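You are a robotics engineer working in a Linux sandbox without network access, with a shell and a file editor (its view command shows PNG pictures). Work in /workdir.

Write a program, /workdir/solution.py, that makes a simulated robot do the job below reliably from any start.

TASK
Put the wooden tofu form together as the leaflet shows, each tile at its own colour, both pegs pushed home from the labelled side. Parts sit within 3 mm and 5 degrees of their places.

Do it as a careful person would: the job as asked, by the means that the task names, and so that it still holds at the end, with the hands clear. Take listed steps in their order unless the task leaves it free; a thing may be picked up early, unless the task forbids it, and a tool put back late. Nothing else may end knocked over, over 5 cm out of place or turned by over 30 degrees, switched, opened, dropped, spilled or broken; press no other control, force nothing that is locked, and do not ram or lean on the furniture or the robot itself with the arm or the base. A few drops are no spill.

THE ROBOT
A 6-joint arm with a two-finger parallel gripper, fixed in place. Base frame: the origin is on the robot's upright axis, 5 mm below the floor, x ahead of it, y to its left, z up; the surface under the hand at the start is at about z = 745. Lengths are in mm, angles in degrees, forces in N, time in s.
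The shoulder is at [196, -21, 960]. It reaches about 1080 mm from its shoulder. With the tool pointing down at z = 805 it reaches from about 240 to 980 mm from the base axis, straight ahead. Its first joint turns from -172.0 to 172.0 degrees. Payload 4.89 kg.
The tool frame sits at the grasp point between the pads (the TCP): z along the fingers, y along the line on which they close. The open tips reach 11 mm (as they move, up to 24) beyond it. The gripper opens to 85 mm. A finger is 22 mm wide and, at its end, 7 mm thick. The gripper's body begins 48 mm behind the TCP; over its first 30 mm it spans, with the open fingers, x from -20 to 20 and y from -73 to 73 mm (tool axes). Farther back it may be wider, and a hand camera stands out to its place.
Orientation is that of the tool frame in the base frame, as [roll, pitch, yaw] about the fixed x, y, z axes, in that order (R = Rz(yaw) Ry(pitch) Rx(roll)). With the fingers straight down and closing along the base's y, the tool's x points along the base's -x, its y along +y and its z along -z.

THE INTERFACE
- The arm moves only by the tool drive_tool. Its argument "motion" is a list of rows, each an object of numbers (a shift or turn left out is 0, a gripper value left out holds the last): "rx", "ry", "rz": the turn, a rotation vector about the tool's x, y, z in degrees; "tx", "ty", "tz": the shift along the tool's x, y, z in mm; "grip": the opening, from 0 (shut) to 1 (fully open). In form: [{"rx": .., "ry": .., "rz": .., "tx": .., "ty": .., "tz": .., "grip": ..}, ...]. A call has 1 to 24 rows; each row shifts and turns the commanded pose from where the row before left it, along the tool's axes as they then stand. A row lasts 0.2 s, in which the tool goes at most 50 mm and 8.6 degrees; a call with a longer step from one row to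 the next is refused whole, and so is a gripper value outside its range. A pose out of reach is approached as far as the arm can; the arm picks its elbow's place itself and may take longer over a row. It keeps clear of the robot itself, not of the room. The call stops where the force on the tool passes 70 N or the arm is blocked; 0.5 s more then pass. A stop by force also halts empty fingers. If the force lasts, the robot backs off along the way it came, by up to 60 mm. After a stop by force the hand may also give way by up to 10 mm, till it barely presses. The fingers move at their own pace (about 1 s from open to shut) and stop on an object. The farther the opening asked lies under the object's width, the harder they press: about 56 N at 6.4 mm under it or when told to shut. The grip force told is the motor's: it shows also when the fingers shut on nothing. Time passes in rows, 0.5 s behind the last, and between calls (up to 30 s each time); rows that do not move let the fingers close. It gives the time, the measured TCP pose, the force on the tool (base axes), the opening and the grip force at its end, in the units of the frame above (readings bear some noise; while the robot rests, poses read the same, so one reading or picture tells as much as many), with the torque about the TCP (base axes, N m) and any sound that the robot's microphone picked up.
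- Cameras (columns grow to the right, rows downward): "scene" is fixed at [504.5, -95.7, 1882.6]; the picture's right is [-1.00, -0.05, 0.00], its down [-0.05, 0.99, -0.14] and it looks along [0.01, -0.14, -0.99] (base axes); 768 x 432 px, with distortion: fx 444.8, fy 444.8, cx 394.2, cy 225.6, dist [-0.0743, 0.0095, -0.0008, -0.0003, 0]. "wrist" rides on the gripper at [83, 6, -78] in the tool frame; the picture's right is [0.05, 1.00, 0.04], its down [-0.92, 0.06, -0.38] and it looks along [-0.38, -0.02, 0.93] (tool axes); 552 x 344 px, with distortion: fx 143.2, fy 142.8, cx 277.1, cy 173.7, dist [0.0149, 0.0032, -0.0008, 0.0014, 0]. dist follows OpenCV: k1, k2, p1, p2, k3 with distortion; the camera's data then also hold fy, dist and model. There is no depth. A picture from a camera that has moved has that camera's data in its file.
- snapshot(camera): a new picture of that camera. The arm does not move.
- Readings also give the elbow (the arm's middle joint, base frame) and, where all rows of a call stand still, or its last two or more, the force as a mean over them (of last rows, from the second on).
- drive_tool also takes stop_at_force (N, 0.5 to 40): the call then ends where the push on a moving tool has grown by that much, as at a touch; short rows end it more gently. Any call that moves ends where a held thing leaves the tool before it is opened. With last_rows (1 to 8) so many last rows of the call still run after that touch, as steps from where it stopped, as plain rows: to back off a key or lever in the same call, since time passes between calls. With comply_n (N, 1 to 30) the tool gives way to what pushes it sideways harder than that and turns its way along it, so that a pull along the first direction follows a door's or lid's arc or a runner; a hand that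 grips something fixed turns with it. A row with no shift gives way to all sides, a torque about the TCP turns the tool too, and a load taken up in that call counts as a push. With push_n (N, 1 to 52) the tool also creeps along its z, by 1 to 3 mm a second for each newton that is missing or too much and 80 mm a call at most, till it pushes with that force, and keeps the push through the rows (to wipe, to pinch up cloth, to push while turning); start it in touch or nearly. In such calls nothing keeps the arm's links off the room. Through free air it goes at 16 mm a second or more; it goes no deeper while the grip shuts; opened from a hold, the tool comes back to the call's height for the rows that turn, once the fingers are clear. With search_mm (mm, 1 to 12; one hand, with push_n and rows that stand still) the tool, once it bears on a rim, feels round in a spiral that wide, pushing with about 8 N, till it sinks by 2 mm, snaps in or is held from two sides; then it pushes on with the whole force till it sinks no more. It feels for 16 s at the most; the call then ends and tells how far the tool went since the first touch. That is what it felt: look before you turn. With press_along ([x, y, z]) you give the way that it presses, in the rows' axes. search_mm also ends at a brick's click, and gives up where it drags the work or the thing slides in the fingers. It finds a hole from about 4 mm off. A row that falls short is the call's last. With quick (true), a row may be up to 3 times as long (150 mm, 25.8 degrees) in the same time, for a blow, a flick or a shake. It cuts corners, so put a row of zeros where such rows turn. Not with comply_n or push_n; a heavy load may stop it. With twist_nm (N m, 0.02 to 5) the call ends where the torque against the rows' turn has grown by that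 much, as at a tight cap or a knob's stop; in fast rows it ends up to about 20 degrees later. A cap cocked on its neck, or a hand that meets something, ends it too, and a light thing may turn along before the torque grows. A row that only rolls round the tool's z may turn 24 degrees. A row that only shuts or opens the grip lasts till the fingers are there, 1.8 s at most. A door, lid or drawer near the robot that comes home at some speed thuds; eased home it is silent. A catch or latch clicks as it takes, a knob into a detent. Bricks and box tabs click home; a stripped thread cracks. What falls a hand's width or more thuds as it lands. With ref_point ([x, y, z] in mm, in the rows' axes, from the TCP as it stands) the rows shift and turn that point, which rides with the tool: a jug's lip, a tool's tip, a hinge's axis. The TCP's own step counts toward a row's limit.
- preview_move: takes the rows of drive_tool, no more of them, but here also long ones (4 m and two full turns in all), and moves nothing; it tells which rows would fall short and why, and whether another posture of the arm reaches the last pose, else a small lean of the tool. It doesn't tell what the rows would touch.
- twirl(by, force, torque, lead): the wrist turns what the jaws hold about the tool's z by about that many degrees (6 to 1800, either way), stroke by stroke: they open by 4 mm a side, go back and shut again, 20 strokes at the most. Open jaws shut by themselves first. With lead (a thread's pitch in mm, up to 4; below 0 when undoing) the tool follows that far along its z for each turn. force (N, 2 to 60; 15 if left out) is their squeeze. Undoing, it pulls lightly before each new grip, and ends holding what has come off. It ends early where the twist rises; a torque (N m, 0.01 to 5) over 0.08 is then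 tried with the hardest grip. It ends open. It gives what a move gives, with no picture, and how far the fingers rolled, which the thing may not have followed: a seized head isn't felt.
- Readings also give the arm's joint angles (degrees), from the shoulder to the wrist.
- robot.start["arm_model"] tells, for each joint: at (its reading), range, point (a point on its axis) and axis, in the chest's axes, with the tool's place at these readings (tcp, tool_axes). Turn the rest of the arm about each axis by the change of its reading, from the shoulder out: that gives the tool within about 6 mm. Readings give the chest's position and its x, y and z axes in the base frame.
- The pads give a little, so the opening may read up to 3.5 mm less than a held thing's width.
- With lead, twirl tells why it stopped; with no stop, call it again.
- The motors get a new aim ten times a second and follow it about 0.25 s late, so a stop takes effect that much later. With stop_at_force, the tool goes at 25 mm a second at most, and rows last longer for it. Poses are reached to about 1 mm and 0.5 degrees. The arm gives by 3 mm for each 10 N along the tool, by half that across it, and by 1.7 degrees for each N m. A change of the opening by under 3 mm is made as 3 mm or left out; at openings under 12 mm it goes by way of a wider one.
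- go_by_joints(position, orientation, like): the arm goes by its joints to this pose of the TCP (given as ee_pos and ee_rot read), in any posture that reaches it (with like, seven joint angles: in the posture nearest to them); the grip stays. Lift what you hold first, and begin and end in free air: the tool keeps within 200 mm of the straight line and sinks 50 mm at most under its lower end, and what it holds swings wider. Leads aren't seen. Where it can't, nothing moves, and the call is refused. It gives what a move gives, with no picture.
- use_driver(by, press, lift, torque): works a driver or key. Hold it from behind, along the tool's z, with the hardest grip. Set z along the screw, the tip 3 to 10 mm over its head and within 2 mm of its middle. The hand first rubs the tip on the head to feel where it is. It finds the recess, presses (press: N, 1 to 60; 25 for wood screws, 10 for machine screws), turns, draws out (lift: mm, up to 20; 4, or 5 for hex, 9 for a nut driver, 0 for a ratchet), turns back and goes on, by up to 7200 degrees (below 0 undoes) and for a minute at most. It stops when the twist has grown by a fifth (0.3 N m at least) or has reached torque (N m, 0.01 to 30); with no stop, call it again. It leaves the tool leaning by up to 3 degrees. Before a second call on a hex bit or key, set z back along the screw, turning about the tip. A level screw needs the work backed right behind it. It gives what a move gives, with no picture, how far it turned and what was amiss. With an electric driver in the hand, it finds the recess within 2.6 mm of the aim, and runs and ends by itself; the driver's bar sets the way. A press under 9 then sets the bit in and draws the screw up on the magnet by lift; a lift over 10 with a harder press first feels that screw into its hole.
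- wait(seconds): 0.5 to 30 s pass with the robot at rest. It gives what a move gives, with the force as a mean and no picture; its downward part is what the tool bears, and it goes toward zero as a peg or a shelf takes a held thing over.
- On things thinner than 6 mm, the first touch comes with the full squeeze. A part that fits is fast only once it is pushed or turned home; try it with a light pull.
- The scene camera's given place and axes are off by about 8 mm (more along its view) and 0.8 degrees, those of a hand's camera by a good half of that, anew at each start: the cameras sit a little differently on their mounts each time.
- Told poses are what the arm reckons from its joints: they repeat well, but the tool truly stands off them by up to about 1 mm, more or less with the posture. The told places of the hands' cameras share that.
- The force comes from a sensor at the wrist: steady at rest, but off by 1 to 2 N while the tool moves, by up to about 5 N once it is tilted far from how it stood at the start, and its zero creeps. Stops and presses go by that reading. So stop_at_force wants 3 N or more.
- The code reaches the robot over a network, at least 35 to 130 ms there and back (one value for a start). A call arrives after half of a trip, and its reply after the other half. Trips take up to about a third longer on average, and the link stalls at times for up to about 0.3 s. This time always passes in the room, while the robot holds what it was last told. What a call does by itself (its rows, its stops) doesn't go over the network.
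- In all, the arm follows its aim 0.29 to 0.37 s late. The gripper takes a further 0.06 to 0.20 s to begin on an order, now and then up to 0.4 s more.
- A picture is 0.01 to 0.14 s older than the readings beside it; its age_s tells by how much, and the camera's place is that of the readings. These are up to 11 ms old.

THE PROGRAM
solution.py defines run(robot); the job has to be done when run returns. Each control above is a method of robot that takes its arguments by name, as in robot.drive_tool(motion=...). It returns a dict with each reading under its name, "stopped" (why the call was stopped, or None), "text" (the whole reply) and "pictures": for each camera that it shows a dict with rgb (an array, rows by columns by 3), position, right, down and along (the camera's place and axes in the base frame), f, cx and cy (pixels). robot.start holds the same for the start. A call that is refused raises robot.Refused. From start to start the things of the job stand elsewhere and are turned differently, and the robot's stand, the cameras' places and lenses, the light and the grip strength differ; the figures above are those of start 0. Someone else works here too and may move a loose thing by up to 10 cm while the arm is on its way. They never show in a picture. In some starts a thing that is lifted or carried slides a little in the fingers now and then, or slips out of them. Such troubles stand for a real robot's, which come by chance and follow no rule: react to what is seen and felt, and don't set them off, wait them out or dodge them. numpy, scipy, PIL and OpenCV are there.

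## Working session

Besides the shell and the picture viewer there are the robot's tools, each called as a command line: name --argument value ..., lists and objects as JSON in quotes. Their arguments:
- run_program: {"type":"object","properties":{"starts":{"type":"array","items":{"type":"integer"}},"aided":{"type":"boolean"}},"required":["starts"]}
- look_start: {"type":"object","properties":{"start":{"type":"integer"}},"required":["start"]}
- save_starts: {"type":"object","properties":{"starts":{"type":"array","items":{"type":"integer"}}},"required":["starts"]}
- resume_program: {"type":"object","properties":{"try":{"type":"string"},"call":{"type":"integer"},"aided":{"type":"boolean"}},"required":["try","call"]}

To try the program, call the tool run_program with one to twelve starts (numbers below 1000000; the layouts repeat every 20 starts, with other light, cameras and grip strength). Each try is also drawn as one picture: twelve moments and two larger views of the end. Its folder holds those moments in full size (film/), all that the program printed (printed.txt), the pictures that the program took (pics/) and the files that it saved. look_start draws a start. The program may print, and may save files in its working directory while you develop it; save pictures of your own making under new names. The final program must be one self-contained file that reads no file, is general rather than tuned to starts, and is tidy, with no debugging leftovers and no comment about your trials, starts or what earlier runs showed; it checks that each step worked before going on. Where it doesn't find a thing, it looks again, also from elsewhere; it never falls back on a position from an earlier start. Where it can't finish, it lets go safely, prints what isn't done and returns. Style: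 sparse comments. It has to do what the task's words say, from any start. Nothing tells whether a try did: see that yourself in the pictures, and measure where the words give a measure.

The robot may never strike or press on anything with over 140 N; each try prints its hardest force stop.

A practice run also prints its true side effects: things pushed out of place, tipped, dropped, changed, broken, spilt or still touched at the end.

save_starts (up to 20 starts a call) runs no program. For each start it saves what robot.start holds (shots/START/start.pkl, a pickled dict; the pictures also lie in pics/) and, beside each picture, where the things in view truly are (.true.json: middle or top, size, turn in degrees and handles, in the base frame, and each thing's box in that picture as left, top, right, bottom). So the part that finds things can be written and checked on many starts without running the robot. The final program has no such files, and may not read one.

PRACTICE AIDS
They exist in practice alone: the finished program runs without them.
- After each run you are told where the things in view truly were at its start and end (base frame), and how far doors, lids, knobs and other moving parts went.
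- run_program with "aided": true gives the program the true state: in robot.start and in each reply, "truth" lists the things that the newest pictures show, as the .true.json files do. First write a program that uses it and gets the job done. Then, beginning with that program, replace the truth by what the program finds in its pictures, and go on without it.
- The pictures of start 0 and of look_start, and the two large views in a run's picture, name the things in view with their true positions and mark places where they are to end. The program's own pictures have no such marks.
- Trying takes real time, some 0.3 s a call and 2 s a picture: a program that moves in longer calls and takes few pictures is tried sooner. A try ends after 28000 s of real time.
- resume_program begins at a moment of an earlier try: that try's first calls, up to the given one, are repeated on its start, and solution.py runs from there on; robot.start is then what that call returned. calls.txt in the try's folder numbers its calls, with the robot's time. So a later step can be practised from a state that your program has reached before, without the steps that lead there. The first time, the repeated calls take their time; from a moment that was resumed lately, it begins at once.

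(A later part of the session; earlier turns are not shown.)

```bash
cd /workdir; cat dev/clean.py
```

```text
# builds the final solution.py: no notes, no hook
import ast,glob,re
s=''.join(open(f).read() for f in sorted(glob.glob('/workdir/src/*.py')))
s=s.replace('def note(*words):\n    pass\n\n\n','')
s=''.join(l for l in s.splitlines(True) if not l.strip().startswith('note('))
s=s.replace('''            except Setback as why:
                if not (self.held and tries_left):''','''            except Setback as why:
                if not (self.held and tries_left):''')
s=re.sub(r'\n{4,}','\n\n\n',s).rstrip()+'\n'
assert 'note' not in s
ast.parse(s)
open('/workdir/solution.py','w').write(s)
print(len(s.splitlines()),'lines; longest',max(map(len,s.splitlines())))
```

```bash
cd /workdir; cat src/a_geom.py src/b_shapes.py src/d_arm.py
```

```text
"""Assembles the wooden tofu form: sides, tiles, cross boards, press blocks, bar, pegs.

Lengths are in mm and angles in degrees. Poses are 4 x 4 matrices.
"""
import collections
import functools
import itertools

import cv2
import numpy as np
from numpy.linalg import inv, norm
from scipy import ndimage
from scipy.spatial.transform import Rotation

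# ---------------------------------------------------------------- geometry

X, Y, Z = np.eye(3)
DOWN = np.diag([-1.0, 1.0, -1.0, 1.0])


def pose(axes, place):
    T = np.eye(4)
    T[:3, :3], T[:3, 3] = axes, place
    return T


def shift(v):
    return pose(np.eye(3), v)


def turn(v):
    return pose(cv2.Rodrigues(np.radians(np.asarray(v, float)))[0], 0)


def screw(v):
    return shift(v[:3]) @ turn(v[3:6])


def unscrew(T):
    return np.r_[T[:3, 3], Rotation.from_matrix(T[:3, :3]).as_rotvec(degrees=True)]


def apply(T, points):
    return np.asarray(points) @ T[:3, :3].T + T[:3, 3]


def unit(v):
    return v / np.maximum(norm(v, axis=-1, keepdims=True), 1e-9)


def heading(v):
    return np.degrees(np.arctan2(v[1], v[0]))


def angle(a, b):
    return np.degrees(np.arctan2(norm(np.cross(a, b)), a @ b))


def wrap(a, period=360):
    return (a + period / 2) % period - period / 2


def swing(a, b):
    """The shortest rotation vector that takes direction a to direction b."""
    return unit(np.cross(a, b)) * angle(a, b)


def about(point, T):
    return shift(point) @ T @ shift(-np.asarray(point))


def box(length, width, z0, z1, x=0, y=0):
    return [[x - length / 2, y - width / 2, z0], [x + length / 2, y + width / 2, z1]]


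def corners(boxes):
    return np.array([c for b in boxes for c in itertools.product(*np.transpose(b))])


def skin(boxes, step):
    """Points on the faces of boxes."""
    found = []
    for lo, hi in boxes:
        lines = [np.linspace(a, b, int((b - a) / step) + 2) for a, b in zip(lo, hi)]
        grid = np.stack(np.meshgrid(*lines), -1).reshape(-1, 3)
        found.append(grid[((grid == lo) | (grid == hi)).any(1)])
    return np.concatenate(found)


def box_distance(points, boxes):
    """Signed distance from each point to the nearest box."""
    d = np.maximum(boxes[:, 0] - points[:, None], points[:, None] - boxes[:, 1])
    return (norm(np.maximum(d, 0), axis=2) + np.minimum(d.max(2), 0)).min(1)


def first_hit(eye, points, boxes):
    """Where the rays from the eye through the points first meet a box; 1 is at the point."""
    d = points - eye
    d = 1 / np.where(abs(d) < 1e-9, 1e-9, d)
    near, far = 0.0, np.inf
    for k in range(3):
        a = np.outer(d[:, k], boxes[:, 0, k] + 0.05 - eye[k])
        b = np.outer(d[:, k], boxes[:, 1, k] - 0.05 - eye[k])
        near, far = np.maximum(near, np.minimum(a, b)), np.minimum(far, np.maximum(a, b))
    return np.where(near < far, near, np.inf).min(1)


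# ---------------------------------------------------------------- shapes

OPEN = 85.0
TRAY = 8.0
RIBS = (-90, -30, 30, 90)
CELLS = (-60, 0, 60)
POSTS = (-128, 128)
TILE_COLOURS = ("green", "yellow", "red")

# Solids and cut-outs at the kit's nominal size; the scale of the kit at hand is measured.
DRAWINGS = {
    "base": ([box(290, 140, 0, 20)] + [box(290, 34.5, 0, 26, y=y) for y in (-52.75, 52.75)]
             + [box(34.5, 140, 0, 26, x) for x in (-127.75, 127.75)]
             + [box(10, 49, 0, 26, x) for x in RIBS] + [box(22, 16, 0, 130, x) for x in POSTS],
             [box(10, 16, 106.2, 116.3, x) for x in POSTS]),
    "side": ([box(220, 10, 0, 50)], [box(11, 10, 28, 50, x) for x in RIBS]),
    "cross": ([box(100, 10, 0, 44)], [box(11, 10, 0, 22.5, x) for x in (-30, 30)]),
    "tile": ([box(48.5, 48.5, 0, 12)], []),
    "block": ([box(48.5, 48.5, 0, 22), box(18, 18, 0, 58)], []),
    "bar": ([box(300, 36, 0, 16)], [box(23, 17, 0, 16, x) for x in POSTS]),
    "peg": ([box(16, 18, 0, 18, y=-19), box(9, 50, 0, 9, y=-3), box(4.4, 6, 0, 9, y=25)], []),
}
PERIOD = {"base": 180, "side": 180, "cross": 180, "tile": 90, "block": 90, "bar": 180, "peg": 360}
WOOD = {"base": "dark", "side": "light", "cross": "light", "block": "dark", "bar": "light", "peg": "black"}


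def voxels(solids, cuts):
    boxes = np.array(solids + cuts, float)
    lines = [np.unique(boxes[:, :, k]) for k in range(3)]
    middles = np.stack(np.meshgrid(*[(a[1:] + a[:-1]) / 2 for a in lines], indexing="ij"), -1)[..., None, :]
    inside = ((middles > boxes[:, 0]) & (middles < boxes[:, 1])).all(-1)
    return lines, inside[..., :len(solids)].any(-1) & ~inside[..., len(solids):].any(-1)


def cover(lines, full):
    """A few boxes that together fill the voxels."""
    left, boxes = full.copy(), []
    while left.any():
        lo = np.argwhere(left)[0]
        hi = lo + 1
        for k, step in enumerate(np.eye(3, dtype=int)):
            while hi[k] < full.shape[k] and full[tuple(map(slice, lo, hi + step))].all():
                hi = hi + step
        left[tuple(map(slice, lo, hi))] = False
        boxes.append([[lines[k][end[k]] for k in range(3)] for end in (lo, hi)])
    return np.array(boxes)


def creases(lines, full):
    """The voxels' edges, as (start, end, normal of one face, normal of the other, convex)."""
    edges = []
    for k in range(3):
        i, j = [a for a in range(3) if a != k]
        cells = np.pad(np.moveaxis(full, k, 2), 1).astype(int)
        quad = np.stack([cells[:-1, :-1], cells[:-1, 1:], cells[1:, :-1], cells[1:, 1:]], -1)
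        code = (quad @ [1, 2, 4, 8]) * (quad.sum(-1) % 2)
        for a, b in np.argwhere(code.any(2)):
            stops = np.flatnonzero(np.diff(code[a, b]))
            for first, last in zip(stops, stops[1:]):
                q = quad[a, b, last]
                if q.sum() % 2:
                    ends = np.zeros((2, 3))
                    ends[:, i], ends[:, j], ends[:, k] = lines[i][a], lines[j][b], lines[k][[first, last]]
                    edges.append((*ends, np.eye(3)[i] * (q @ [1, 1, -1, -1]), np.eye(3)[j] * (q @ [1, -1, 1, -1]),
                                  q.sum() == 1))
    return edges


def label_edges():
    frame = np.array([[-20, -70, 26.1], [-20, -55.8, 26.1], [20, -55.8, 26.1], [20, -70, 26.1]])
    return [(a + X * x, b + X * x, Z, np.cross(unit(b - a), Z) - Z, False) for x in CELLS for a, b in zip(frame, frame[1:])]


def tapered(edges):
    """Gives the peg its pointed tip."""
    kept = [e for e in edges if e[0][1] != 22]
    return kept + [(np.array([4.5 * s, 22, z]), np.array([2.2 * s, 28, z]), unit(np.array([6 * s, 2.3, 0])), up, True)
                   for s in (-1, 1) for z, up in ((0, -Z), (9, Z))]


class Shape:
    """A part's boxes and sample points on its edges and faces."""

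    def __init__(self, kind, scale):
        self.kind, self.scale = kind, scale
        grid = voxels(*DRAWINGS[kind])
        self.solids = np.array(DRAWINGS[kind][0], float) * scale
        self.boxes = cover(*grid) * scale
        self.corners = corners(self.solids)
        self.size = np.ptp(self.corners, axis=0)
        self.centre = Z * (26 * scale if kind == "base" else self.size[2] / 2)
        self.skin = skin(self.boxes, 7)
        edges = creases(*grid) + (label_edges() if kind == "base" else [])
        bevel = {"side": 0, "bar": 0.05, "cross": 0.1, "tile": 0.3, "block": 0.3, "peg": 0.35}.get(kind, 0.2)
        rows = []
        for number, (a, b, one, other, convex) in enumerate(tapered(edges) if kind == "peg" else edges):
            step = np.clip(norm(b - a) / 20, 1.7, 5)
            for p in np.linspace(a, b, max(4, int(norm(b - a) / step) + 1))[1:-1]:
                rows.append(np.r_[p * scale, unit(b - a), one, other, convex, number])
        rows = np.array(rows)
        self.sharp, self.along, self.one, self.other = np.split(rows[:, :12], 4, 1)
        self.convex, self.edge = rows[:, 12] > 0, rows[:, 13]
        self.painted = (self.one * self.other).sum(1) < -0.5
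        self.points = self.sharp - (self.one + self.other) * self.convex[:, None] * bevel


class Body:
    """A part at a pose."""

    def __init__(self, shape, T, colour=None):
        self.shape, self.T = shape, T
        self.kind = shape.kind
        self.colour = colour or WOOD[shape.kind]
        self.score = self.merit = 0.0
        self.relief_below = np.inf

    def at(self, T):
        twin = Body(self.shape, T, self.colour)
        twin.relief_below = self.relief_below
        return twin

    def turned(self, v):
        return self.at(self.T @ about(self.shape.centre, turn(v)))

    @property
    def centre(self):
        return apply(self.T, self.shape.centre)

    @property
    def foot(self):
        return apply(self.T, self.shape.corners)[:, 2].min()

    @property
    def top(self):
        return apply(self.T, self.shape.corners)[:, 2].max()

    @property
    def up(self):
        """The part's own axis that points most nearly upward."""
        row = self.T[2, :3]
        return np.sign(row) * (np.arange(3) == abs(row).argmax())

    @property
    def tilt(self):
        return angle(self.up, self.T[2, :3])

    def levelled(self):
        return self.at(about(self.centre, turn(swing(self.T[:3, :3] @ self.up, Z))) @ self.T)

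    def distance(self, points):
        """The least distance to the points, negative inside; 40 if they are farther than that."""
        local = apply(inv(self.T), points)
        near = (abs(local - Z * self.shape.size[2] / 2) < self.shape.size / 2 + 40).all(1)
        return min(40.0, box_distance(local[near], self.shape.boxes).min()) if near.any() else 40.0


def tip_reach(gap):
    """How far the finger tips reach beyond the TCP."""
    return 24.3 - 57 + np.sqrt(57 ** 2 - (gap / 2 - 5) ** 2)


def finger_boxes(gap):
    inner, tip = gap / 2, tip_reach(gap)
    knuckle = inner + 32
    one = [(11, inner, inner + 7.5, tip - 38, tip), (8, inner, inner + 12, tip - 38, tip - 9),
           (8, inner, inner + 16, tip - 38, tip - 18), (11, inner, inner + 23, tip - 38, tip - 30),
           (14, inner, knuckle, tip - 70, tip - 44), (14, 0, max(knuckle, knuckle / 2 + 35), -75, tip - 68),
           (14, 0, 69, -85, -64), (20, min(inner, 0.6 * inner + 3), inner + 14, -36, tip - 38),
           (20, min(inner, 6), inner + 14, -48, -36), (20, 0, inner + 14, -80, -48)]
    return np.array([np.sort([[-x, s * y0, z0], [x, s * y1, z1]], 0) for x, y0, y1, z0, z1 in one for s in (-1, 1)])


PALM = skin(np.array([box(76, 86, -160, -58), box(114, 56, -160, -83), box(50, 60, -125, -68, x=80),
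                      box(90, 90, -300, -160)], float), 12)


@functools.lru_cache(64)
def hand_points(gap):
    boxes = finger_boxes(gap)
    return np.r_[skin(boxes[:4], 4), skin(boxes[4:], 9), PALM]


# ---------------------------------------------------------------- arm


class Setback(Exception):
    """A step went wrong and has to be taken up again."""


def rows_along(path):
    return [dict(zip(("tx", "ty", "tz", "rx", "ry", "rz"), unscrew(inv(a) @ b).round(4).tolist()))
            for a, b in zip(path, path[1:])]


def apart(a, b):
    """The distance between two poses, with a degree counted as a millimetre."""
    return norm(unscrew(inv(a) @ b))


class Arm:
    """Moves the tool to poses in the base frame, and takes pictures."""

    def __init__(self, robot):
        self.robot = robot
        self.read(robot.start)
        self.aim = self.tool
        self.lens = Lens()
        self.mounts = [inv(self.tool) @ told_pose(robot.start["pictures"]["wrist"])]
        self.mount = self.mounts[0]
        model = robot.start["arm_model"]
        joint, axis = np.array(model["point"]), np.array(model["axis"])
        flat = joint - np.outer((joint - joint[0]) @ axis[1], axis[1])
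        along = np.array(model["tool_axes"])[2]
        self.shoulder = joint[0] + robot.start["chest position"]
        self.span = norm(flat[3] - flat[1]) + norm(flat[4] - flat[3])
        self.hand_length = (model["tcp"] - joint[5]) @ along
        wrist = model["tcp"] - along * self.hand_length
        self.side_offset = (wrist - joint[0]) @ axis[1]
        self.wrist_offset = norm(wrist - joint[5])

    def read(self, reply):
        self.reply = reply
        self.tool = pose(Rotation.from_euler("xyz", reply["ee_rot"], degrees=True).as_matrix(), reply["ee_pos"])
        self.gap = reply["finger_gap"]
        self.force = np.array(reply.get("mean force", reply["contact_force"]))
        self.torque = np.array(reply["ft_torque"])

    def posture(self, T):
        """The arm's heading, its spare reach and the last joint's roll at a tool pose."""
        wrist = apply(T, -Z * self.hand_length) - self.shoulder
        way = heading(wrist) - np.degrees(np.arcsin(self.side_offset / max(norm(wrist[:2]), 150)))
        left = turn(Z * way)[:3, 1]
        out = unit(np.cross(T[:3, 2], left))
        spare = self.span - norm(wrist - left * self.side_offset - out * self.wrist_offset)
        return way, spare, heading([-T[:3, 0] @ out, -T[:3, 1] @ out])

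    def wrist_points(self, T):
        """Points on the underside of the wrist's links at a tool pose."""
        left = turn(Z * self.posture(T)[0])[:3, 1]
        out = unit(np.cross(T[:3, 2], left))
        a, b = (v.reshape(-1, 1) for v in np.meshgrid(np.linspace(-0.5, 1.8, 14), np.linspace(-0.5, 1.5, 12)))
        return apply(T, -Z * self.hand_length) - a * out * self.wrist_offset - b * left * self.side_offset - Z * 60

    def reaches(self, T):
        _, left_over, roll = self.posture(T)
        inner = min(norm((apply(T, -Z * d) - self.shoulder)[:2]) for d in (0, self.hand_length))
        return left_over > 8 and abs(roll) < 168 and inner > 270

    def within_reach(self, T):
        inward = unit((self.shoulder - T[:3, 3]) * [1, 1, 0])
        for _ in range(40):
            if self.posture(T)[1] > 12:
                break
            T = shift(inward * 8) @ T
        return T

    def line(self, a, b, step=45):
        move = unscrew(inv(a) @ b)
        n = int(max(norm(move[:3]) / step, norm(move[3:]) / min(8, step))) + 1
        return [a @ screw(move * i / n) for i in range(1, n + 1)]

    def arc(self, a, b, step=45, turn_step=8):
        """Poses from a to b that turn the hand the way round that its last joint allows."""
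        ends = []
        for T in (a, b):
            lean = swing(-Z, T[:3, 2])
            way = self.posture(T)[0]
            yaw = heading(-(turn(-lean) @ T)[:3, 0])
            ends.append(np.r_[T[:3, 3], lean, way + wrap(yaw - way)])
        d = ends[1] - ends[0]
        n = int(max(norm(d[:3]) / step, (norm(d[3:6]) + abs(d[6])) / turn_step)) + 1
        return [shift(v[:3]) @ turn(v[3:6]) @ turn(Z * v[6]) @ DOWN for v in np.linspace(*ends, n + 1)[1:]]

    def can_follow(self, path):
        """Asks the robot whether it could go through the poses."""
        try:
            return "short by" not in self.robot.preview_move(motion=rows_along([self.aim] + path))["text"]
        except self.robot.Refused:
            return True

    def follow(self, path, gap=None, **options):
        """Drives through the poses. Returns why the arm stopped short, or None."""
        path = list(path) + [path[-1]]
        while path:
            path[:1] = self.line(self.aim, path[0], 48)
            leg, path = [self.aim] + path[:24], path[24:]
            rows = rows_along(leg)
            if gap is not None:
                rows[0]["grip"] = float(np.clip(gap / OPEN, 0, 1))
            self.read(self.robot.drive_tool(motion=rows, **options))
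            stopped = self.reply["stopped"]
            self.aim = leg[-1]
            if stopped:
                fine = [T for a, b in zip(leg, leg[1:]) for T in [a] + self.line(a, b, 0.4)]
                self.aim = min(fine, key=lambda T: norm((T - self.tool) * [100, 100, 100, 1]))
                self.aim = pose(self.aim[:3, :3], self.tool[:3, 3])
            if apart(self.aim, self.tool) > 3 and (stopped or norm(self.force) < 6):
                self.aim = self.tool
            if stopped:
                return stopped
        if not options and norm(self.force) < 3:
            self.aim = self.aim @ screw(0.25 * unscrew(inv(self.aim) @ self.tool))
        return None

    def move(self, T, step=45, **options):
        return self.follow(self.line(self.aim, T, step), **options)

    def align(self, T, point, way=-Z):
        """Nudges the tool till, seen along way, a point on it is where the pose T has it.

        The arm goes in steps of about 1 mm and half a degree, so the last fraction is made up by leaning.
        """
        across = np.eye(3) - np.outer(way, way)
        for n in range(6):
            error = across @ (apply(self.tool, point) - apply(T, point))
            turned = unscrew(self.tool @ inv(T))[3:]
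            lean = 0.5 * unit(np.cross(error, way))
            if abs(turned @ way) > 0.32:
                nudge = np.r_[0, 0, 0, -way * (turned @ way)]
            elif norm(error) < 0.22 + 0.05 * n:
                break
            elif norm(error) < 0.55 and norm(across @ turned + lean) < 0.85:
                nudge = np.r_[0, 0, 0, lean]
            else:
                nudge = -np.r_[error, 0.4 * across @ turned]
            self.aim = about(T[:3, 3], screw(-nudge)) @ self.aim
            self.move(T, stop_at_force=8)

    def go_by_joints(self, T):
        """Goes to a pose in a posture like the one that the arm began in."""
        like = [float(self.posture(T)[0]), *self.robot.start["joint angles"][1:6], 0]
        turns = Rotation.from_matrix(T[:3, :3]).as_euler("xyz", degrees=True)
        self.read(self.robot.go_by_joints(position=T[:3, 3].tolist(), orientation=turns.tolist(), like=like))
        self.aim = self.tool

    def grip(self, gap):
        self.read(self.robot.drive_tool(motion=[{"grip": float(np.clip(gap / OPEN, 0, 1))}, {}, {}]))

    def rest(self, rows=3):
        self.read(self.robot.drive_tool(motion=[{}] * rows))

    def facing(self, point, distance, way, dip):
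        """The tool pose from which the camera sees a point along a heading, dip degrees downward."""
        ray = (self.mount @ turn(X * 4))[:3, 2]
        T = turn(Z * way) @ turn(Y * (dip - 90 + np.degrees(np.arctan2(-ray[0], ray[2])))) @ DOWN
        return shift(point - apply(T, self.mount[:3, 3] + ray * distance)) @ T

    def picture(self):
        data = self.robot.snapshot(camera="wrist")["pictures"]["wrist"]
        self.mounts.append(inv(self.tool) @ told_pose(data))
        first = self.mounts[0]
        self.mount = first @ screw(np.median([unscrew(inv(first) @ m) for m in self.mounts[:30]], 0))
        return View(data, self.lens, told_pose(data) @ inv(self.mount), self.gap)
```

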